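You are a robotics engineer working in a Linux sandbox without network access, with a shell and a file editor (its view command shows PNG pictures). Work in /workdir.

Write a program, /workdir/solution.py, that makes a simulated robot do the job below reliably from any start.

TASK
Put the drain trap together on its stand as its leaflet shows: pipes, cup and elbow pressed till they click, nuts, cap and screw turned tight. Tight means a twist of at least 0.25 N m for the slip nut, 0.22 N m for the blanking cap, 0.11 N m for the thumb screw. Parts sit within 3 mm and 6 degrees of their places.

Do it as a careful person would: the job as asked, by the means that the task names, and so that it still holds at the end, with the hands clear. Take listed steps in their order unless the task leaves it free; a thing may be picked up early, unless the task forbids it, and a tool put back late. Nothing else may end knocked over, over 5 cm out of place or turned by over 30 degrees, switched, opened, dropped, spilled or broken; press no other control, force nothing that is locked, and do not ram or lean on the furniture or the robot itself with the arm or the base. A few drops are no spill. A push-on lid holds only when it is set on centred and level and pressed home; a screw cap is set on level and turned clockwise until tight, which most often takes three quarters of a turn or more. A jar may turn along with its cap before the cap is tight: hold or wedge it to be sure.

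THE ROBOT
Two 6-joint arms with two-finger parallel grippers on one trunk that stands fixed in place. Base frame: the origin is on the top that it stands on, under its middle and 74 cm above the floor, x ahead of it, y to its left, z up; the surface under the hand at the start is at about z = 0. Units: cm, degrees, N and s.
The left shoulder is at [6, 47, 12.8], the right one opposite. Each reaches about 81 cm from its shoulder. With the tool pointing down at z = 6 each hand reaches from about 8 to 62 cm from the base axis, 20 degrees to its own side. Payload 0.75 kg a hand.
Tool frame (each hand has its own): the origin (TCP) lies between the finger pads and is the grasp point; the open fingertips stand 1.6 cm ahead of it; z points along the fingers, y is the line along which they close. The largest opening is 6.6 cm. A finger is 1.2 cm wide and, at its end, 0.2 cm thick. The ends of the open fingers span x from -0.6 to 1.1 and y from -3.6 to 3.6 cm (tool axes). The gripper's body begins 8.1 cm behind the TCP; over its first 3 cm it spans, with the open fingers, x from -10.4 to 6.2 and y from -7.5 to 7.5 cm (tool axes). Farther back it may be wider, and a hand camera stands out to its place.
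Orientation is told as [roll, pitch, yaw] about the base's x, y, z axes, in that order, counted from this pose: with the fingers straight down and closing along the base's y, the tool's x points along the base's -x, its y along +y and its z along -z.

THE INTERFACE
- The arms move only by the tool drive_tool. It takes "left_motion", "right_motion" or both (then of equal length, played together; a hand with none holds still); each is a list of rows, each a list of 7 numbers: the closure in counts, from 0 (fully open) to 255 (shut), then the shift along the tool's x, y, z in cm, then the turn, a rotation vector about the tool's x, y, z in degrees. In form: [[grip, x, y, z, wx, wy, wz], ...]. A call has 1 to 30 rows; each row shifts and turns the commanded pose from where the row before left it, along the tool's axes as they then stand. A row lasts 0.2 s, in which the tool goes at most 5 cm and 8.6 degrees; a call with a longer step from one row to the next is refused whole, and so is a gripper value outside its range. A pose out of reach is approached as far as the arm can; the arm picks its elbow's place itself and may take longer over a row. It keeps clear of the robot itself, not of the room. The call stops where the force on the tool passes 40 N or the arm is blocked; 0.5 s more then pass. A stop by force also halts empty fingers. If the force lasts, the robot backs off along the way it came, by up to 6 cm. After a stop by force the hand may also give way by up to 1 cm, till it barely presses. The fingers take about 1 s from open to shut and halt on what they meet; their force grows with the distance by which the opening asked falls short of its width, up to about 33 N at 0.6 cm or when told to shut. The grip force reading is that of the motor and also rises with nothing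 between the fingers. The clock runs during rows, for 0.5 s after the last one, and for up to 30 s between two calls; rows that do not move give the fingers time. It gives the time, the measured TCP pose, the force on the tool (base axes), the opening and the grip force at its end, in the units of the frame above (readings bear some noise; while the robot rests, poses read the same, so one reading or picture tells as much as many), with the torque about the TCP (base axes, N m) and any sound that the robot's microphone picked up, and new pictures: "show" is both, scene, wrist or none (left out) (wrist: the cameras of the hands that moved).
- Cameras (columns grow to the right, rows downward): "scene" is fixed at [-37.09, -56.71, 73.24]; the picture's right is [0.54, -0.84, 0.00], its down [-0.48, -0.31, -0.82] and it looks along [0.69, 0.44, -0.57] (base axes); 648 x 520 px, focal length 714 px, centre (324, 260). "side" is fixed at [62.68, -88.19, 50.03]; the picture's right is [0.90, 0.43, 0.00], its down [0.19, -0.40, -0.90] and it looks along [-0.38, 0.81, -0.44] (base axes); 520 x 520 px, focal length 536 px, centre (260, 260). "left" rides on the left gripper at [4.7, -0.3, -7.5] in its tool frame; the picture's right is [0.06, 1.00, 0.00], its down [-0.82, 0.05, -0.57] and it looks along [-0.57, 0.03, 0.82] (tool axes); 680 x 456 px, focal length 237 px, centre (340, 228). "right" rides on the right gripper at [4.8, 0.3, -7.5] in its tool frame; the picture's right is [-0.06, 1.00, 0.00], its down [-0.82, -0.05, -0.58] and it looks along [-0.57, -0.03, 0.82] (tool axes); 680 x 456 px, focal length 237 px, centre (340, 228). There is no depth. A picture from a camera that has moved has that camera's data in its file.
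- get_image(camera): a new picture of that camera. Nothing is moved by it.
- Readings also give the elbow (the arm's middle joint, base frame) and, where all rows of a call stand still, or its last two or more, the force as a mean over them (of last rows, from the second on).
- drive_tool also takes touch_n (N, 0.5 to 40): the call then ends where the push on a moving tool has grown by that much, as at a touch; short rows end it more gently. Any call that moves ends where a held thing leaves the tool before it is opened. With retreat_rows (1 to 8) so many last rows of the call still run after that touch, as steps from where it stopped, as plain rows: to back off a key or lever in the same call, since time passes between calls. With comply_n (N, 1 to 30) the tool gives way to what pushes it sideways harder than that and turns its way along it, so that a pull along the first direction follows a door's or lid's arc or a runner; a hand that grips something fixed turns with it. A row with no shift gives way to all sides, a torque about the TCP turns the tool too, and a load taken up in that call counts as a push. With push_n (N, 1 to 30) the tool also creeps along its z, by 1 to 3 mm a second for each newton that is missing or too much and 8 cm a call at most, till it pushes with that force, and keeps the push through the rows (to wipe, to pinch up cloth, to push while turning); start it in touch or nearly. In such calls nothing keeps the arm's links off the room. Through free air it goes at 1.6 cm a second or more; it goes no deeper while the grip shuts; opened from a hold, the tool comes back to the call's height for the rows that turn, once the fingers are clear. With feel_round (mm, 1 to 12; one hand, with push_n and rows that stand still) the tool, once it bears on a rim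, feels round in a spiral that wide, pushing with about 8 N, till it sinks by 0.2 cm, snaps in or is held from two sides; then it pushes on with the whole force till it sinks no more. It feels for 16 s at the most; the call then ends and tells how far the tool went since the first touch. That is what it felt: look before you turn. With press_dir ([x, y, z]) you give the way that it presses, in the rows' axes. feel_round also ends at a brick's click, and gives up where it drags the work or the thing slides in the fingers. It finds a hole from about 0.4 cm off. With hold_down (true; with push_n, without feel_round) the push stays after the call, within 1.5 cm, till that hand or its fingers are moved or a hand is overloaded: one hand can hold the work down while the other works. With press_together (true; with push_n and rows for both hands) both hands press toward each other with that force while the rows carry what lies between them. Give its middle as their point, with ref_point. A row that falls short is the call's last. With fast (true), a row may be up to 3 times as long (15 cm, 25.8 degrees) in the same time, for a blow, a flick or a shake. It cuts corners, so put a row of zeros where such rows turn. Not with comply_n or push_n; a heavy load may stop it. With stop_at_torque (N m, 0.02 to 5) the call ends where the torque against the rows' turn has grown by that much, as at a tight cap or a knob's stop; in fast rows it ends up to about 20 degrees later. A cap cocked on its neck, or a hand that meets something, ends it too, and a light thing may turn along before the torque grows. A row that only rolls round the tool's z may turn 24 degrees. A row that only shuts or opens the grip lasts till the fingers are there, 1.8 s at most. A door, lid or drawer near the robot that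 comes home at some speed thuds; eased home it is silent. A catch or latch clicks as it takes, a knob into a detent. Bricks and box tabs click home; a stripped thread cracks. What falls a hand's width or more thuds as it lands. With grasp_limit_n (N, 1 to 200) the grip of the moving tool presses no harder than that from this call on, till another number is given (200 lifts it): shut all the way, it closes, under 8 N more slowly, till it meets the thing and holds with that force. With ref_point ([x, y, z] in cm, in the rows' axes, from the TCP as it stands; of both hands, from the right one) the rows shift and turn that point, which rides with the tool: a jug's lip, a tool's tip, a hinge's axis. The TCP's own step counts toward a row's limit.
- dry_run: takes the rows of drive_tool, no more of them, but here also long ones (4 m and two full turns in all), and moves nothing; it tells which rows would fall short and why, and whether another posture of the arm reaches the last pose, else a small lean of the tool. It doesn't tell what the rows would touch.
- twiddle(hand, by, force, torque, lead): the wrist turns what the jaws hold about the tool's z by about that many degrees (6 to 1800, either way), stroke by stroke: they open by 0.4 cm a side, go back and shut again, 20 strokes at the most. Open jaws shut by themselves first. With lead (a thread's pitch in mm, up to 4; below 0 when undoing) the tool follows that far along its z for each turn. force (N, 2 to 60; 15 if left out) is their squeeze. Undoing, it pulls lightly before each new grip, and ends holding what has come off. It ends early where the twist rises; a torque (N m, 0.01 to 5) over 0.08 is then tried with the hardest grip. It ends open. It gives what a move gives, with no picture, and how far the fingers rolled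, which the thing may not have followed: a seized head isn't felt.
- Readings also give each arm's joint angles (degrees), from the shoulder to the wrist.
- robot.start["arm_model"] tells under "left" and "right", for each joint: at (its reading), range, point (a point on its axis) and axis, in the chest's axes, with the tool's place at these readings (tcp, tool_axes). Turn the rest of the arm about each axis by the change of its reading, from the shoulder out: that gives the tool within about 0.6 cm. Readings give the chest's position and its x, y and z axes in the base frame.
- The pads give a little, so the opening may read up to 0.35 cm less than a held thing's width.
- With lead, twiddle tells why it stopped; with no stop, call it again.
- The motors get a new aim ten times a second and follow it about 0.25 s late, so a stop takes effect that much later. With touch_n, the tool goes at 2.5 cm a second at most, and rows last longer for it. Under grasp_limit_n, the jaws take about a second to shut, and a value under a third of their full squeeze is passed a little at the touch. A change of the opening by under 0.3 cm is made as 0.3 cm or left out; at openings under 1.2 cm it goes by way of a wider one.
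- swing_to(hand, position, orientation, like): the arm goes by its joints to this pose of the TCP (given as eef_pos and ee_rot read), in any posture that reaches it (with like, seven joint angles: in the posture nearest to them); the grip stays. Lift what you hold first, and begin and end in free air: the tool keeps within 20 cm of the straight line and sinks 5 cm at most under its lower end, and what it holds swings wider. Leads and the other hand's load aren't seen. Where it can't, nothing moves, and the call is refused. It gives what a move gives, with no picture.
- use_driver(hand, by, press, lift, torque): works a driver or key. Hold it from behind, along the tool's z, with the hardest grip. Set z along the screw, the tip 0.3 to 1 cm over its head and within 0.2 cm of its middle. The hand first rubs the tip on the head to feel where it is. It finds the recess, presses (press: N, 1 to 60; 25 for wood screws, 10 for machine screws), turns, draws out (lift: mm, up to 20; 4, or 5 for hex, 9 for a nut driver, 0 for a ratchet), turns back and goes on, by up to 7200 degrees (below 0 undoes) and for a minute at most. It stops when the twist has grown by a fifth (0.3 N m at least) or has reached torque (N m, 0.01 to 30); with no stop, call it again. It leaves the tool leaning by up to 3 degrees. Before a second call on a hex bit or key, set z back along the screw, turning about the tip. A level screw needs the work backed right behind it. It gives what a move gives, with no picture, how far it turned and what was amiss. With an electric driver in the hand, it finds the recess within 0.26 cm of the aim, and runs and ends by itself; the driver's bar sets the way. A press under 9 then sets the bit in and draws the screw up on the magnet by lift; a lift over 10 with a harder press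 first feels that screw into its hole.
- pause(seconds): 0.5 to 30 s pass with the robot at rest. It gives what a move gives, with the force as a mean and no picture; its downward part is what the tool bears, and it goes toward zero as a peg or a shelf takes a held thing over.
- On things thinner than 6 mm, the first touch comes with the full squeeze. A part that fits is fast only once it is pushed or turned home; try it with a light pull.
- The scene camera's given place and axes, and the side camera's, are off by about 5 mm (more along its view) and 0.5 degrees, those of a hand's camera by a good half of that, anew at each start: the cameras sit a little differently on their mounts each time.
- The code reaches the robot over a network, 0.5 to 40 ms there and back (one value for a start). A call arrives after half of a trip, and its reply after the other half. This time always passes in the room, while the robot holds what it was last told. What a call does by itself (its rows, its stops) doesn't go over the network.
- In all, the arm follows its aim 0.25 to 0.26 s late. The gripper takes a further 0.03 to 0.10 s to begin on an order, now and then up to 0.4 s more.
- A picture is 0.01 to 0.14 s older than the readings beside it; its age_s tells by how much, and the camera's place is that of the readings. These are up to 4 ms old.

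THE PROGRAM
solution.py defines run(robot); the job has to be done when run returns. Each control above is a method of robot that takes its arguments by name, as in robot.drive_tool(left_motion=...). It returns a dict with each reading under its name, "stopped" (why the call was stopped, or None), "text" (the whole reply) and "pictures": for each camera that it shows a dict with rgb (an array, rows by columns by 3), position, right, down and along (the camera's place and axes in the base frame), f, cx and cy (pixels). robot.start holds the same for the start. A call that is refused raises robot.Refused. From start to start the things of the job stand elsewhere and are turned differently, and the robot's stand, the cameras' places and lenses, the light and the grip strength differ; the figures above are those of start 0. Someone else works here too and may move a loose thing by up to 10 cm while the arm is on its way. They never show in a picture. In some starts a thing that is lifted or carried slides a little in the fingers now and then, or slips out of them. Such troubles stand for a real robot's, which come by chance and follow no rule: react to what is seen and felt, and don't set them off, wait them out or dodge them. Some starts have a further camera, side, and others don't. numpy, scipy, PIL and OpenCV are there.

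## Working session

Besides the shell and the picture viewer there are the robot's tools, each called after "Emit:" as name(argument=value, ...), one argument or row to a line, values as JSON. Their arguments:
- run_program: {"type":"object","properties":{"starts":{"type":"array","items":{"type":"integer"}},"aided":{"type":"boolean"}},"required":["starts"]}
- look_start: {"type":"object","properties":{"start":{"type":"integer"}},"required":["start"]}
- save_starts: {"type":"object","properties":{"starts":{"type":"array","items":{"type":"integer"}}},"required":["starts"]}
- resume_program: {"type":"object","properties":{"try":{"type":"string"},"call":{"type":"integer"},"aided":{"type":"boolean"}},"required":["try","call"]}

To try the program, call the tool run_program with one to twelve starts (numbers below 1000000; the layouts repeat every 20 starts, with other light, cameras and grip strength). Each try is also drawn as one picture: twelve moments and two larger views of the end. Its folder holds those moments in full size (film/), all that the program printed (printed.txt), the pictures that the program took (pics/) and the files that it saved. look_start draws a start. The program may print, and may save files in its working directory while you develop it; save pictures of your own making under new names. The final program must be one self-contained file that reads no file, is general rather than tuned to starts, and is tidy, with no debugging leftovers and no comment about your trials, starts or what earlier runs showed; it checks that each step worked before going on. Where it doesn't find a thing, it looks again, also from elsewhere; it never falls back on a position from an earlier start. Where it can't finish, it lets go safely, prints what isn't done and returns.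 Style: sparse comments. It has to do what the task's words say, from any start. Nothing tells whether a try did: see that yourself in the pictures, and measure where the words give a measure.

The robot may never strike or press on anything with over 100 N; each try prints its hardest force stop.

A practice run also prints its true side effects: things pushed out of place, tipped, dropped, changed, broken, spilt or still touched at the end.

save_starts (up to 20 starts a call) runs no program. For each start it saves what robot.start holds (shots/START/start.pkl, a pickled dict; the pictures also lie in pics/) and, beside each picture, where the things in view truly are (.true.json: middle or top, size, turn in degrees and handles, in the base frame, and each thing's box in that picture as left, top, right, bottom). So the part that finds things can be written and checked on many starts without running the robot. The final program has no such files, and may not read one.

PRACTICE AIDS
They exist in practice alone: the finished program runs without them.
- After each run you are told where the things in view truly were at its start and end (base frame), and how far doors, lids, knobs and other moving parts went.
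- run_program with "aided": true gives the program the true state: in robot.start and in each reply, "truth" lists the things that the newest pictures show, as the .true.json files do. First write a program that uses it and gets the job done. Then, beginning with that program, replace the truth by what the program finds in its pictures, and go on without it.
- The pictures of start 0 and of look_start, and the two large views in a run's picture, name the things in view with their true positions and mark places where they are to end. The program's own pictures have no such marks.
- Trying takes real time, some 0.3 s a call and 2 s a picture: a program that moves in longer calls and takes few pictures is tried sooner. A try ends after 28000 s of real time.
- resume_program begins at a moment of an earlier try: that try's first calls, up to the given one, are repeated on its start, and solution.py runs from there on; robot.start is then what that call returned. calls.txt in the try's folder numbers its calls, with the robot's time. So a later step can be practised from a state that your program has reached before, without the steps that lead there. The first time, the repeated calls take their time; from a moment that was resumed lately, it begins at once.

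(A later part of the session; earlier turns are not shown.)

```bash
cd /workdir; wc -l src/*.py; cat src/g_arm.py
```

```text
   113 src/a_geom.py
   176 src/b_shapes.py
   186 src/c_fit.py
    57 src/d_hand.py
    60 src/e_kin.py
   138 src/f_parts.py
   259 src/g_arm.py
   176 src/h_cell.py
   276 src/i_find.py
   157 src/j_plan.py
   170 src/k_handle.py
   318 src/l_fit.py
   132 src/m_job.py
  2218 total


# ---------------------------------------------------------------- one arm

FRICTION = np.array([0.16, 1.09, 0.41, 0.14, 0.22, 0.22]) * DEG
SAG = np.array([0, 0.028, 0.0134, 0.036, 0.0187, 0]) * DEG      # for each cm of the hand's lever
STIFFNESS = np.array([4300, 26500, 22700, 1000, 3700, 1000])    # N cm / rad
WANDER = np.r_[np.ones(3) * 0.05, np.ones(3) * 0.12 * DEG]
OPEN, REACH = 6.6, 59.8


def read_pose(reply, hand):
    roll, pitch, yaw = np.array(reply[hand + "_ee_rot"]) * DEG
    return pose(reply[hand + "_eef_pos"], turns(2, yaw) @ turns(1, pitch) @ turns(0, roll) @ DOWN)


def counts(gap):
    return float(np.clip(255 * (1 - gap / OPEN), 0, 255))


class Ears:
    """Counts the push fits that are heard to be open, and notes when something has fallen."""

    def __init__(self):
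        self.open, self.alarm = 0, False

    def hear(self, reply):
        for sound in re.findall(r"snap|pop|thud|crack", " ".join(re.findall(r"heard: (.*)", reply["text"]))):
            self.open = max(self.open + (sound == "pop") - (sound == "snap"), 0)
            self.alarm |= sound in ("thud", "crack")
        return reply


class Arm:
    """Drives one arm in the stand's frame, and learns from its camera how its readings are off."""

    def __init__(self, robot, name, ears):
        self.robot, self.name, self.ears, self.side = robot, name, ears, 1 if name == "left" else -1
        start = robot.start
        self.shoulder = np.round(np.add(start["chest position"], start["arm_model"][name]["point"][1]), 1)
        self.take(start)
        self.reset_aim()
        self.grip, self.opening, self.held, self.width = counts(self.gap), OPEN, None, 0.0
        self.given_mount = inv(self.read) @ View(start["pictures"][name]).T
        self.mount, self.mount_spread = self.given_mount, spread(0.25, 0.25)
        # joint zeros, the shoulder's place, and a lasting and a passing error of the tool
        self.state = np.r_[np.zeros(6), self.shoulder, np.zeros(12)]
        self.doubt = np.diag(np.r_[np.array([1.2, 1, 1, 2.5, 2.5, 2.5]) * DEG, 1.4, 1.4, 0.3, 0.1, 0.1, 0.1, np.ones(3) * 0.3 * DEG, WANDER] ** 2)
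        self.seen_at, self.wood = self.read, None

    def take(self, reply):
        self.read = read_pose(reply, self.name)
        self.q = solve(self.shoulder, self.read)
        self.gap, self.angles = reply[self.name + "_finger_gap"], list(reply[self.name + "_joint angles"])
        self.force = np.array(reply.get(self.name + "_mean force", reply[self.name + "_wrist_force"]))
        self.twist = float(-self.read[:3, 2] @ reply[self.name + "_torque"])

    def hold(self, part, in_hand):
        self.held, self.width, part.in_hand = part, self.gap, in_hand

    @property
    def joints(self):
        return self.q + self.state[:6]

    @property
    def tool(self):
        return self.forward(self.joints)

    def tip(self):
        d = self.state[9:15] + self.state[15:]
        return pose(d[:3], rot(d[3:]))

    def forward(self, joints):
        return chain(self.state[6:9], joints)[0] @ self.tip()

    def inverse(self, T):
        return solve(self.state[6:9], T @ inv(self.tip()))

    def room(self, joints):
        """How far the joints are from their limits; below zero they are out of reach."""
        q = joints - self.state[:6]
        return np.minimum(q - LIMITS[:, 0], LIMITS[:, 1] - q).min(-1)

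    def within_reach(self, T):
        wrist = apply(T, (0, 0, -WRIST)) - self.state[6:9]
        return shifted(T, wrist * (min(1, REACH / norm(wrist)) - 1))

    def leaned(self, T, point=(0, 0, 1)):
        """The pose T, leaning about a point of the tool as far as it takes to be within reach."""
        centre = apply(T, point)
        axis = unit(cross(apply(T, (0, 0, -WRIST)) - centre, self.state[6:9] - centre))
        for lean in np.arange(0, 30, 0.5) * DEG:
            L = twist(np.r_[0, 0, 0, axis * lean], centre) @ T
            if norm(apply(L, (0, 0, -WRIST)) - self.state[6:9]) < REACH:
                break
        return L

    def learn_mount(self, picture):
        view = View(picture, self.mount)
        view.gap = self.gap
        fit = search([view], finger_edges, np.eye(4), self.mount_spread)
        if fit.score > 0.45:
            self.mount, self.mount_spread = inv(fit.T) @ self.mount, fit.C + spread(0.02, 0.03)

    def look(self, landmarks, blockers, picture=None):
        """A picture whose camera pose is fitted to the landmarks; view.sure is the quality of that fit."""
        picture = picture or self.ears.hear(self.robot.get_image(camera=self.name))["pictures"][self.name]
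        self.read = View(picture).T @ inv(self.given_mount)
        self.q = solve(self.shoulder, self.read)
        way, turn = apart(self.read, self.seen_at)
        self.seen_at, keep = self.read, math.exp(-way / 10 - turn / 0.5)
        fade = np.r_[np.ones(15), np.ones(6) * keep]
        fade_in = np.r_[np.ones(6) * 0.03 * DEG, np.zeros(9), WANDER] ** 2 * (1.1 - keep * keep)
        self.state, self.doubt = self.state * fade, self.doubt * np.outer(fade, fade) + np.diag(fade_in)
        tool = self.tool
        view, centre = hand_view(picture, self.mount, tool, self.gap), pose(tool[:3, 3])
        axes = np.kron(np.eye(2), tool[:3, :3])
        F = np.hstack([jacobian(self.state[6:9], self.joints), np.eye(6)[:, :3], axes, axes])
        C = F @ self.doubt @ F.T
        rough = np.trace(C[3:, 3:]) > (1.2 * DEG) ** 2

        def edges_of(_, T):
            return view.edges(place_all(landmarks, T @ inv(centre)), place_all(blockers, T @ inv(centre)) + near, 4.0)

        near = place(self.held.shapes, tool @ self.held.in_hand) if self.held else []
        fit = search([view], edges_of, centre, C + spread(0.05, 0.2), 8000 if rough else 600, 6 if rough else 2)
        view.picture, view.sure = picture, fit.score if fit.count > 25 else 0.0
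        if view.sure > (0.42 if rough else 0.3):
            before = np.linalg.inv(C + spread(0.05, 0.2))
            d = untwist(inv(fit.T @ inv(centre)), tool[:3, 3])
            gained = np.linalg.inv(fit.C) - before
            mix = self.doubt @ F.T @ np.linalg.inv(np.eye(6) + gained @ C)
            self.state = self.state + mix @ np.linalg.solve(fit.C, d)
            self.doubt = self.doubt - mix @ gained @ F @ self.doubt
            for _ in range(2):
                rest = untwist(twist(F @ mix @ np.linalg.solve(fit.C, d), tool[:3, 3]) @ tool @ inv(self.tool), tool[:3, 3])
                self.state = self.state + self.doubt @ F.T @ np.linalg.solve(F @ self.doubt @ F.T, rest)
            view.T = self.tool @ self.mount
        return view

    def loosen(self, times=1):
        """Allows for the stand's having been pushed or turned a little."""
        B = np.zeros((len(self.state), 3))
        B[6, 0] = B[7, 1] = 0.12
        B[[0, 6, 7], 2] = np.array([1, -self.state[7], self.state[6]]) * 0.3 * DEG
        self.doubt = self.doubt + times ** 2 * B @ B.T

    def send(self, rows, **options):
        for i in range(0, len(rows), 30):
            reply = self.robot.drive_tool(**{self.name + "_motion": np.array(rows[i:i + 30], float).tolist()}, **options)
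            self.take(self.ears.hear(reply))
            lost = self.held and ("left the tool" in reply["text"] or self.gap < 0.4 * self.width)
            if lost or reply["stopped"] or "push_n" in options:
                self.reset_aim()
                break
        if lost:
            part, self.held = self.held, None
            part.T = part.T if part.placed else None
            raise Trouble("the %s has slipped out of the fingers" % part.name)
        return reply

    def reset_aim(self):
        self.aim, self.slack, self.adrift = self.q.copy(), np.zeros(6), True

    def poise(self, q, push=0):
        """The aim that holds the joints at q against the arm's weight, and pushes down with that force."""
        return q + self.slack + SAG * levers(self.shoulder, q, -8) - push * levers(self.shoulder, q, 1) / STIFFNESS

    def fix_aim(self):
        """After a stop the commanded pose is known only roughly; a swing to it makes it exact again."""
        if self.adrift:
            self.slack = np.zeros(6)
            aim = self.poise(self.q)
            T = chain(self.shoulder, aim)[0]
            R = T[:3, :3] @ DOWN
            angles = math.atan2(R[2, 1], R[2, 2]), -math.asin(R[2, 0]), math.atan2(R[1, 0], R[0, 0])
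            try:
                reply = self.robot.swing_to(hand=self.name, position=T[:3, 3].tolist(), orientation=[a / DEG for a in angles], like=self.angles)
            except self.robot.Refused:
                return
            self.take(self.ears.hear(reply))
            self.aim, self.adrift = self.q.copy() if reply["stopped"] else aim, bool(reply["stopped"])

    def rows(self, aims):
        rows = []
        poses = chain(self.shoulder, np.vstack([self.aim, aims]))[0]
        for A, B in zip(poses, poses[1:]):
            step = inv(A) @ B
            d = np.r_[step[:3, 3], rotvec(step[:3, :3]) / DEG]
            n = int(max(norm(d[:3]) / 4.9, norm(d[3:]) / 8.5)) + 1
            rows += [[self.grip, *(rot(-i / n * d[3:] * DEG) @ d[:3] / n), *(d[3:] / n)] for i in range(n)]
        self.aim = aims[-1]
        return rows

    def follow(self, path, rest=0, touching=False, **options):
        """Drives through joint angles, a row each, leading every joint by its friction."""
        path = np.asarray(path) - self.state[:6]
        lead, aims, was = self.aim - self.poise(self.q), [], self.q
        for step, aim in zip(np.diff(path, axis=0, prepend=[was]), self.poise(path)):
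            lead = np.clip(lead + step * FRICTION / (0.06 * DEG), -FRICTION, FRICTION)
            aims.append(aim + lead)
        reply = self.send(self.rows(np.array(aims)) + [[self.grip] + [0] * 6] * rest, **options)
        if touching or reply["stopped"]:
            return reply
        lag = self.aim - self.poise(self.q)
        moved = ((self.q - was) * lead > 0) & (np.abs(self.q - was) > 0.15 * DEG) & (np.abs(lead) > 0.9 * FRICTION)
        amiss = lag - np.where(moved, lead, np.clip(lag, -FRICTION, FRICTION))
        most = (2 if self.adrift else 0.7) * DEG
        self.slack = np.clip(self.slack + np.where(np.abs(amiss) > FRICTION, 0.7, 0.4) * amiss, -most, most)
        return reply

    def line(self, T, step=1.5):
        """Joint angles along the straight way to T, eased in and out."""
        now = self.tool
        way, turn = apart(now, T)
        n = int(max(way / step, turn / (5 * DEG))) + 2
        d = untwist(T @ inv(now), now[:3, 3])
        return self.inverse(np.array([twist(d * s, now[:3, 3]) @ now for s in eased(n)]))

    def glide(self, T, step=1.5, **options):
        path = self.line(T, step)
        if self.room(path).min() < -4 * DEG:
            raise Trouble("out of reach")
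        return self.follow(path, **options)

    def settle(self, T, within=0.1, point=(0, 0, 0), scale=(1, 1, 1), tries=4):
        """Glides till a point of the tool is near its place."""
        for _ in range(tries):
            off = norm((apply(T, point) - apply(self.tool, point)) * scale)
            if off < within and apart(T, self.tool)[1] < 1.2 * DEG:
                break
            self.glide(T, rest=1)
        return norm((apply(T, point) - apply(self.tool, point)) * scale)

    def roll(self, degrees, step, **options):
        count = max(math.ceil(abs(degrees) / step), 1)
        self.aim = self.aim + [0, 0, 0, 0, 0, degrees * DEG]
        return self.send([[self.grip, 0, 0, 0, 0, 0, degrees / count]] * count + [[self.grip] + [0] * 6] * 2, **options)

    def bear(self, T, push, **options):
        """Keeps the pose T and pushes down by the joints that carry the force, so that the hand does not tilt."""
        aim = self.poise(self.inverse(T) - self.state[:6], push)
        return self.send(self.rows(np.linspace(self.aim, aim, int(np.abs(aim - self.aim).max() / (0.6 * DEG)) + 2)[1:]), **options)

    def relax(self):
        self.bear(self.tool, 0)

    def feel_round(self, force):
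        self.send([[self.grip] + [0] * 6] * 12, push_n=force, press_dir=(-self.tool[2, :3]).tolist(), feel_round=3)
        self.fix_aim()

    def fingers(self, gap, limit=200):
        self.grip = counts(gap)
        return self.send([[self.grip] + [0] * 6] * 2, grasp_limit_n=limit)


def eased(n):
    s = np.arange(1, n + 1) / n
    return s - 0.7 * np.sin(2 * math.pi * s) / (2 * math.pi)
```

```bash
cd /workdir; cat src/l_fit.py src/m_job.py
```

```text
# ---------------------------------------------------------------- fitting parts

PECKS = [np.zeros(3)] + [np.array([math.cos(a * DEG), math.sin(a * DEG), 0]) for a in (0, 180, 60, 240, 120, 300)]
GENTLE, PUSH, WRIST_FRICTION = 12, 9, 0.04


class Fitter(Handler):
    def at_stand(self, arm):
        self.park(self.other(arm))
        self.landmarks, self.host = STAND, None
        arm.loosen()

    def height(self, arm):
        return (arm.tool @ arm.held.in_hand)[2, 3] - arm.held.seat[2, 3]

    def over(self, arm, seat, height):
        """The tool pose that has the held part at a height over its seat."""
        return arm.leaned(shifted(seat, height * EZ) @ inv(arm.held.in_hand), apply(arm.held.in_hand, -arm.held.half * EZ))

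    def hover(self, arm, seat, height):
        arm.settle(self.over(arm, seat, height), 0.07, apply(arm.held.in_hand, -arm.held.half * EZ), (1, 1, 0.3))

    def size_up(self, arm, seat):
        """Holds the part beside its seat, where the camera sees both whole; gives the seat as it is seen."""
        part, host = arm.held, arm.held.host
        self.at_stand(arm)
        ahead, far = unit((seat @ inv(part.in_hand))[:3, 0] * [1, 1, 0]), 2.4 + 0.5 * part.radius
        options = [(self.over(arm, shifted(seat, far * (side * cross(EZ, ahead) - back * ahead)), part.lift + up), 0.25 * up + 1.5 * (1 - back))
                   for side in (-1, 1) for back in (1, 0.3) for up in (0.5, 2, 4)]
        tools = np.array([T for T, _ in options])
        joints = arm.inverse(tools)
        cost = [extra + 6 * apart(T, seat @ inv(part.in_hand))[1] for T, extra in options] + 3 * np.exp(-self.free(arm, joints, self.obstacles(arm)) / 0.7)
        self.travel(arm, tools[np.argmin(cost + 20 * (arm.room(joints) < 0))])
        arm.glide(arm.tool, rest=1)
        view = self.check_hold(arm)
        if not host:
            return seat
        blockers = SCREENS + STAND + self.part_solids([host]) + part.solids(arm.tool @ part.in_hand)
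        fit = search([view], edges_for(host.shapes, blockers), host.T, spread((0.12, 0.12, 0.04), 0.4), 600, 2, 3)
        note("host", host.name, view, fit, fit.T[:3, 3] - host.seat[:3, 3])
        if fit.score > 0.3:
            host.T, self.host = pose(np.r_[fit.T[:2, 3], host.T[2, 3]], host.T[:3, :3]), host
        return shifted(seat, (host.T[:3, 3] - host.seat[:3, 3]) * [1, 1, 0] * (fit.score > 0.3))

    def aim_over(self, arm, seat):
        part = arm.held
        self.travel(arm, self.over(arm, seat, part.lift + 0.2))
        for count in range(3):
            self.check_hold(arm, True)
            off = norm((apply(arm.tool @ part.in_hand, -part.half * EZ) - seat[:3, 3])[:2])
            self.hover(arm, seat, part.lift - 0.5)
            if count and off < 0.12:
                break

    def lower(self, arm, seat, goal, caught=0.55):
        """Takes the held part straight down to a height over its seat; gives how far it stays short."""
        for height in np.linspace(self.height(arm), goal, int(abs(self.height(arm) - goal) / 0.7) + 2)[1:]:
            reply = arm.glide(self.over(arm, seat, height), 0.5, rest=2, touching=height < arm.held.lift - 0.9)
            note("down", height, (arm.tool @ arm.held.in_hand)[:3, 3] - seat[:3, 3], arm.force)
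            if reply["stopped"] or self.height(arm) > height + caught:
                break
        return self.height(arm) - goal

    def peck(self, arm, seat, goal, radius):
        """Tries places round the seat till the held part gets past the rim, toward a height; gives the place where it did."""
        part = arm.held
        for way in PECKS:
            place = shifted(seat, radius * turns(2, arm.joints[0]) @ way)
            if way.any():
                height = max(self.height(arm), part.rim) + 0.4
                arm.glide(shifted(arm.tool, 0.5 * EZ), 0.5, rest=1)
                self.hover(arm, place, height)
            if self.lower(arm, place, goal) < 0.55 * (part.rim - goal):
                return place
        raise Trouble("the %s does not find its way in" % part.name)

    def press(self, arm, most):
        """Pushes straight down, harder step by step, till no joint is open; tells whether that came about."""
        start, sunk = arm.tool, 0
        for force in range(15, most + 1, 4):
            if self.ears.open and sunk > -0.9:
                arm.bear(shifted(start, sunk * EZ), force)
                sunk = min(arm.tool[2, 3] - start[2, 3], 0)
                note("pressed", force, untwist(arm.tool @ inv(start), apply(start, EZ)), arm.force, self.ears.open)
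        arm.bear(shifted(start, sunk * EZ), 0)
        note("eased", untwist(arm.tool @ inv(start), apply(start, EZ)), arm.force, self.ears.open)
        return not self.ears.open

    def push_in(self, arm, seat):
        """Presses the held part home, as hard as the fingers can without its sliding in them."""
        part = arm.held
        self.lower(arm, self.peck(arm, seat, part.rim - 0.65, 0.2), 0.15)
        self.ears.open += 1
        part.clicked = self.press(arm, 31)
        arm.loosen()
        return True

    def start_thread(self, arm, seat):
        """Sets the tip of the held screw into its hole. Where it stands on the rim, turning it lets it slide in."""
        place, way = self.peck(arm, seat, arm.held.rim - 0.7, 0.14), 1 if arm.q[5] < 0.5 else -1
        arm.fingers(0, GENTLE)
        touch = self.lower(arm, place, 0.1) + 0.1
        note("!touch", arm.held)
        for turn in np.arange(1, 6) * 32 * DEG:
            if self.height(arm) < max(min(touch - 0.25, 0.42), 0.3):
                break
            arm.glide(self.over(arm, place @ pose(R=turns(2, -way * turn)), 0.1), rest=1, touching=True)
            note("wiggle", touch, self.height(arm), arm.force)
        arm.fingers(0)
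        self.check_hold(arm, True)
        return self.height(arm) < 0.5

    def set_in(self, arm, seat):
        """Takes the held part from over its seat down into it; tells whether it got there."""
        part = arm.held
        if part.kind == "push":
            return self.push_in(arm, seat)
        if part.slender:
            return self.start_thread(arm, seat)
        if part.rim:
            return self.peck(arm, seat, part.start, 0.16) is not None
        goal = part.start - 0.1
        if part.sink:
            goal = part.start + 0.05 - part.half - apply(inv(part.in_hand), hand_balls(0)[0])[:, 2].min()
        if self.lower(arm, seat, goal) > 0.4 and part.kind != "ring":
            arm.feel_round(8)
        self.check_hold(arm, True)
        T = arm.tool @ part.in_hand
        off, tilt = norm(apply(T, -part.half * EZ)[:2] - part.seat[:2, 3]), angle(T[:3, 2], EZ)
        note("set", self.height(arm) - goal, off, tilt / DEG)
        return self.height(arm) - goal < part.leeway and off < 0.5 and tilt < 12 * DEG

    def put(self, part):
        """Fetches a part, sets it in its place, lets go and looks at how it sits."""
        grips = Grips(self, part)
        arm, seat = self.fetch(grips)
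        note("held", part)
        before = part.in_hand
        seat = self.size_up(arm, seat)
        if not alike(part, before, part.in_hand, 2) and np.isinf(grips.seat_costs(arm, inv(part.in_hand)[None], np.array([arm.gap + 0.1])).min()):
            raise Trouble("the %s has slid in the fingers" % part.name)
        self.aim_over(arm, seat)
        if not self.set_in(arm, seat):
            raise Trouble("the %s does not go in" % part.name)
        note("!down", part)
        arm.relax()
        part.T = shifted(seat, min(part.start, 1) * EZ)
        self.let_go(arm, part, 0.95 if part.sink else 1.2, part.lift - part.start + 2)
        if not self.review(part, self.look(arm)):
            raise Trouble("the %s does not sit in its place" % part.name)
        note("put", part)

    def spy(self, part, view, T):
        """Fits a part in a picture near a pose on the trap; fit.seen tells whether it is there."""
        scene = STAND + SCREENS + self.part_solids([part])
        edges_of = edges_for(part.shapes, scene + self.prepare(view).hidden_by)
        fits = [search([view], edges_of, T, spread((0.18, 0.18, 0.45), 3), 1500, 3)]
        if part.name == "pipe seal":
            shoulder = shifted(part.seat, (part.start - 1.4) * EZ)
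            hooked = [shoulder @ pose(R=turns(2, a) @ turns(1, tilt * DEG)) for a in np.arange(8) * math.pi / 4 for tilt in (8, 22)]
            fits = [refine([view], edges_of, start, spread(0.2, 5)) for start in hooked + [part.seat]]
        for fit in fits:
            fit.merit = evidence(part, fit, view, scene)
        fit = max(fits, key=lambda fit: fit.merit)
        fit.seen = fit.count > 20 and (fit.score > 0.3 and fit.merit > 2 or fit.score > 0.45 and part.colour not in VIVID and fit.merit > -4)
        note("spy", view.arm.name, part.name, view, fit, fit.merit, fit.T[:3, 3] - part.seat[:3, 3], angle(fit.T[:3, 2], EZ) / DEG)
        return fit

    def review(self, part, view=None):
        """Looks, if need be from several sides, whether a part is on its place, and notes what is found."""
        T, views, astray = shifted(part.seat, 0 if part.done else min(part.start, 1) * EZ), [], []
        T = T if part.T is None else pose(T[:3, 3], part.T[:3, :3] if len(part.spins) == 1 else None)
        part.T, part.placed = T, True
        for _ in range(3):
            views.append(view or self.sight(T[:3, 3], 13, (15, 40), views))
            fit, view = self.spy(part, views[-1], T), None
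            off, tilt = fit.T[:3, 3] - part.seat[:3, 3], angle(fit.T[:3, 2], EZ)
            high = 1.3 if part.torque else 0.45 if part.kind == "lay" else 0.9
            if fit.seen and (part.name == "pipe seal" or norm(off[:2]) < 0.5 + 0.2 * bool(part.sink) and off[2] < high and tilt < (25 if part.torque else 10) * DEG):
                part.T = fit.T
                return True
            astray += [fit.T] if fit.seen else []
            if len(astray) == 2:
                break
        part.T = astray[-1] if astray else None
        part.placed = part.clicked = part.done = False
        return False

    def from_above(self, part, G, opening, sweeping=False, spins=range(0, 360, 15)):
        """The arm and the spin of the grip G along a fitted part's axis, and how far that grip can turn on."""
        G, best = np.array([pose(R=turns(2, -a * DEG)) @ G for a in spins]), (np.inf,)
        solids = self.obstacles(but=[part] if sweeping else self.stack(part))
        for graze, arm in itertools.product((0, 0.3), self.arms):
            tools = [np.array([arm.leaned(T @ g) for g in G]) for T in (part.T, pose(part.seat[:3, 3], part.T[:3, :3]))]
            cost = np.maximum(*[rate(self, arm, T, np.full(len(G), opening), solids, None, graze) for T in tools])
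            cost += 20 * angle(tools[1][0, :3, 2], -part.T[:3, 2]) + 20 * graze
            roll = arm.inverse(tools[0])[:, 5]
            for first, n in itertools.product(range(len(G)), range(3, 18) if sweeping else (0,)):
                span = (first + np.arange(n + 1)) % len(G)
                value = cost[span].max() + (2.0 / n if sweeping else 0.1 * abs(roll[first] - arm.joints[5]))
                if roll[span[-1]] >= roll[first] and value < best[0]:
                    best = value, arm, G[first], n * 15
        if not np.isfinite(best[0]):
            raise Trouble("no hand reaches the %s from above" % part.name)
        return best[1:]

    def stack(self, part):
        """The parts that share an axis with this one, in the order in which they go on."""
        return [other for other in self.parts if norm((other.seat - part.seat)[:2, 3]) < 1]

    def come_down(self, arm, T, gap):
        """Brings the empty fingers to a pose on the trap from above."""
        self.at_stand(arm)
        arm.opening, arm.grip = gap, counts(gap)
        self.travel(arm, arm.leaned(shifted(T, 3.5 * EZ)))
        for back in (1.6, 0):
            self.look(arm)
            arm.settle(arm.leaned(shifted(T, back * EZ)), 0.08, 1.5 * EZ, (1, 1, 0.3))

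    def press_home(self, part):
        """Presses with the fingertips on the middle of a stack's top part, till the joints under it click."""
        height, gap, closing = part.top
        seat = shifted(part.seat, 0.35 * (part.kind == "thread" and not part.done) * EZ)
        part.T = pose(np.r_[part.T[:2, 3], seat[2, 3]], seat[:3, :3])
        arm, G, _ = self.from_above(part, pose((0, 0, height - part.half + 2.15), DOWN) @ pose((-0.33, 0, 0)), gap + 0.3)
        self.come_down(arm, part.T @ G, gap)
        if closing:
            arm.fingers(0, 10)
        for T in (part.T, seat):
            arm.glide(arm.leaned(shifted(T @ G, -0.7 * EZ)), 0.4, rest=1, touching=True)
        clicked = self.press(arm, 31)
        note("!home", part)
        self.let_go(arm, part, 0.8 * closing, 4)
        arm.loosen()
        if not self.review(part, self.look(arm)) or not clicked and part.T[2, 3] - seat[2, 3] > 0.3:
            raise Trouble("the %s does not click home" % part.name)
        return clicked

    def centre(self, part):
        """Nudges a ring that lies off its middle, with a fingertip on either side of it."""
        for count in range(4):
            off = (part.T[:3, 3] - part.host.T[:3, 3]) * [1, 1, 0]
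            note("centre", off, part)
            if norm(off) < 0.15 + 0.03 * count and angle(part.T[:3, 2], EZ) < 4.5 * DEG:
                return
            part.T = pose(part.T[:3, 3], turns(2, math.atan2(-off[0], off[1])))
            arm, G, _ = self.from_above(part, pose((0, 0, part.seat[2, 3] - part.T[2, 3] + 1.05), DOWN) @ pose((-0.33, 0, 0)), OPEN, spins=(0, 180))
            self.come_down(arm, shifted(part.T @ G, -0.3 * off), OPEN)
            arm.settle(arm.leaned(shifted(part.T @ G, -off)), 0.07, 1.5 * EZ, (1, 1, 0.3))
            arm.fingers(0, 4)
            note("caliper", arm.gap)
            self.let_go(arm, part, 1.2, 4)
            if not self.review(part, self.look(arm)):
                break
        raise Trouble("the %s does not lie in the middle" % part.name)

    def stroke(self, arm, part, sweep):
        """Turns the held part on by up to sweep degrees; tells whether it has come tight."""
        pieces, start = [(sweep, 200, PUSH)], arm.q[5]
        if part.slender:    # the cup gives under little side load, so the hand eases off often and grips hard only at the end
            pieces = [((sweep - 30) / (sweep // 75 + 1), GENTLE, PUSH)] * (sweep // 75 + 1) + [(30, 200, 4)]
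        for turn, squeeze, push in pieces:
            arm.bear(arm.tool, push, grasp_limit_n=squeeze)
            reply = arm.roll(turn, 12 if self.height(arm) > 0.45 or squeeze < 200 else 6, stop_at_torque=0.05 + 0.35 * part.torque)
            note("piece", (arm.q[5] - start) / DEG, self.height(arm), arm.force, arm.twist, self.ears.open)
            if reply["stopped"] or self.ears.open or part.slender and self.height(arm) < -0.6:
                break
        note("!stroke", part)
        tight = not self.ears.open and (reply["stopped"] or arm.twist > 0.8 * part.torque) and self.snug(arm, part)
        arm.relax()
        return tight

    def snug(self, arm, part):
        """Turns on in small steps with the hardest grip, till the twist is well over what the part needs."""
        twists, count, need = [], 4 if part.slender else 2, WRIST_FRICTION + part.torque
        while len(twists) < 14 and arm.room(arm.joints) > -3 * DEG and not self.ears.open:
            arm.roll(*[1.5 if part.slender or max(twists, default=0) < 0.8 * part.torque else 0.7] * 2, grasp_limit_n=200)
            twists.append(arm.twist)
            if sum(twists[-count:]) / count > need + 0.25 * part.torque + 0.01:
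                break
        note("snug", np.array(twists))
        return np.convolve(twists + [0], np.ones(count + 1) / (count + 1)).max() > need or sum(twists[-count:]) / count > need + 0.25 * part.torque

    def tighten(self, part):
        F, width, depth = part.holds[0]
        play, rise, squeeze = (0.07, 0.25, GENTLE) if part.slender else (0.2, 1.3, 200)
        part.T, opening = shifted(part.seat, np.clip(part.T[:3, 3] - part.seat[:3, 3], (-play, -play, 0), (play, play, rise))), min(width + 1.3, OPEN)
        arm, G, sweep = self.from_above(part, F @ pose((0, 0, depth + 0.35 * part.slender), DOWN), opening, True)
        self.at_stand(arm)
        self.grab(arm, part, G, width, opening, squeeze)
        for _ in range(int((1000 if part.slender else 2400) / sweep) + 3):
            start = arm.q[5]
            tight = self.stroke(arm, part, sweep)
            part.T, arm.held = pose((arm.tool @ inv(G))[:3, 3]), None
            arm.fingers(min(arm.gap + 1.1, OPEN))
            if tight or self.ears.open:
                break
            part.T = shifted(part.seat, 0.1 * EZ) if part.slender else part.T
            arm.roll((start - arm.aim[5]) / DEG, 20)
            arm.loosen()
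            fit = self.watch(arm, part, spread(0.07, 0.5) if part.slender else spread(0.15, 1.5))
            if fit.score > 0.2:
                part.T = pose(fit.T[:3, 3])
            note("turning", part)
            arm.settle(arm.leaned(part.T @ G), 0.15 - 0.05 * part.slender, tries=3)
            arm.relax()
            arm.fingers(0, squeeze)
            if abs(arm.gap - width) > 0.6:
                raise Trouble("the fingers missed the " + part.name)
            arm.hold(part, inv(arm.tool) @ part.T)
        self.let_go(arm, part, 0, part.lift + 1)
        arm.loosen()
        seated = self.review(part, self.look(arm))
        note("tight", part)
        if not tight or not seated or part.T[2, 3] - part.seat[2, 3] > 0.45 + 0.25 * part.slender:
            raise Trouble("the %s does not come down tight" % part.name)


# ---------------------------------------------------------------- the job

class Job(Fitter):
    def steps(self):
        """The leaflet's order. Both nuts go on before either is turned, as they take the seals down."""
        washer, long_pipe, short_pipe, cap, seal, other_seal, nut, other_nut, cup, elbow, gasket, flange, screw, dome = self.parts
        return [(self.place, washer), (self.click, long_pipe), (self.click, short_pipe), (self.screw_on, cap), (self.place, seal),
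                (self.place, other_seal), (self.place, nut), (self.place, other_nut), (self.screw_on, nut), (self.screw_on, other_nut),
                (self.click, cup), (self.click, elbow), (self.lay_true, gasket), (self.place, flange), (self.screw_on, screw), (self.place, dome)]

    def empty_hands(self, but=None):
        for arm in self.arms:
            if arm.held and arm.held is not but:
                self.lay_down(Grips(self, arm.held), arm)

    def place(self, part):
        if part.placed:
            return
        if all(arm.held is not part for arm in self.arms):
            if part.T is None:
                self.survey()
            self.choose_twin(part)
            if part.T is None and self.review(part):
                return
            if part.T is None:
                raise Trouble("the %s is not to be found" % part.name)
        self.put(part)

    def choose_twin(self, part):
        """Of two like parts, the inlet gets the one that lies on its side."""
        for twin in self.parts:
            if twin.name == part.name and twin is not part and not twin.placed and twin.T is not None:
                if part.T is None or (twin.T[1, 3] - part.T[1, 3]) * (part.seat[1, 3] - twin.seat[1, 3]) > 0:
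                    part.T, twin.T = twin.T, part.T

    def click(self, part):
        self.place(part)
        if not part.clicked:
            self.ears.open = max(self.ears.open, 1)
            self.press_home(part)
        part.T, part.done = pose(part.seat[:3, 3], turns(2, math.atan2(part.T[1, 0], part.T[0, 0]))), True

    def screw_on(self, part):
        self.place(part)
        self.tighten(part)
        part.T, part.done = part.seat.copy(), True

    def lay_true(self, part):
        self.place(part)
        self.centre(part)
        part.T, part.done = pose(np.r_[part.T[:2, 3], part.seat[2, 3]]), True

    def audit(self):
        """Looks whether the top part of each stack is still there."""
        self.ears.alarm, self.landmarks, self.host = False, STAND, None
        for base in self.parts[:3]:
            for part in reversed(self.stack(base)):
                if part.placed:
                    T = part.T
                    if self.review(part):
                        part.T = T if part.done else part.T
                        break

    def secure(self, near):
        """Presses the push fits home again after one was heard to give, first those near the last work."""
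        self.empty_hands()
        for pipe in sorted(self.parts[1:3], key=lambda pipe: norm((pipe.seat - near.seat)[:2, 3])):
            for part in reversed(self.stack(pipe)):
                if self.ears.open and part.placed and part.top:
                    T = part.T
                    if self.review(part):
                        self.press_home(part)
                        part.T = T if part.done else part.T
                        break
        self.ears.open = 0

    def recover(self, count):
        for arm in sorted(self.arms, key=lambda arm: bool(arm.held)):
            self.withdraw(arm)
        if count % 3 == 0:
            self.empty_hands()
            self.ears.alarm = True

    def work(self):
        """Always takes the first step that is still open, and tries it again where it fails."""
        failures, failed, part = {part: 0 for part in self.parts}, None, self.parts[0]
        while True:
            try:
                if failed:
                    self.recover(failures[failed])
                if self.ears.alarm:
                    self.audit()
                if self.ears.open:
                    self.secure(part)
                step, part = next(((step, part) for step, part in self.steps() if not (part.placed if step == self.place else part.done)), (None, None))
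                if not step:
                    return
                self.empty_hands(but=part)
                step(part)
                note("step", part)
                failed = None
            except (Trouble, self.robot.Refused) as trouble:
                print("Trouble: %s." % trouble)
                failed = part
                note("TROUBLE", str(trouble), failed)
                failures[failed] += 1
                if failures[failed] > 12:
                    raise Trouble("the %s could not be fitted" % failed.name)
                if failures[failed] % 4 == 0 and not failed.placed:
                    failed.T = None

    def stand_clear(self):
        for arm in self.arms:
            try:
                self.withdraw(arm)
                if arm.held:
                    self.lay_down(Grips(self, arm.held), arm)
                self.park(arm)
            except (Trouble, self.robot.Refused) as trouble:
                print("While standing clear: %s." % trouble)


def run(robot):
    job = Job(robot)
    try:
        job.find_stand()
        job.work()
    except Trouble as trouble:
        print("Stopped: %s. Not done: %s." % (trouble, ", ".join(part.name for part in job.parts if not part.finished())))
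    job.stand_clear()
```

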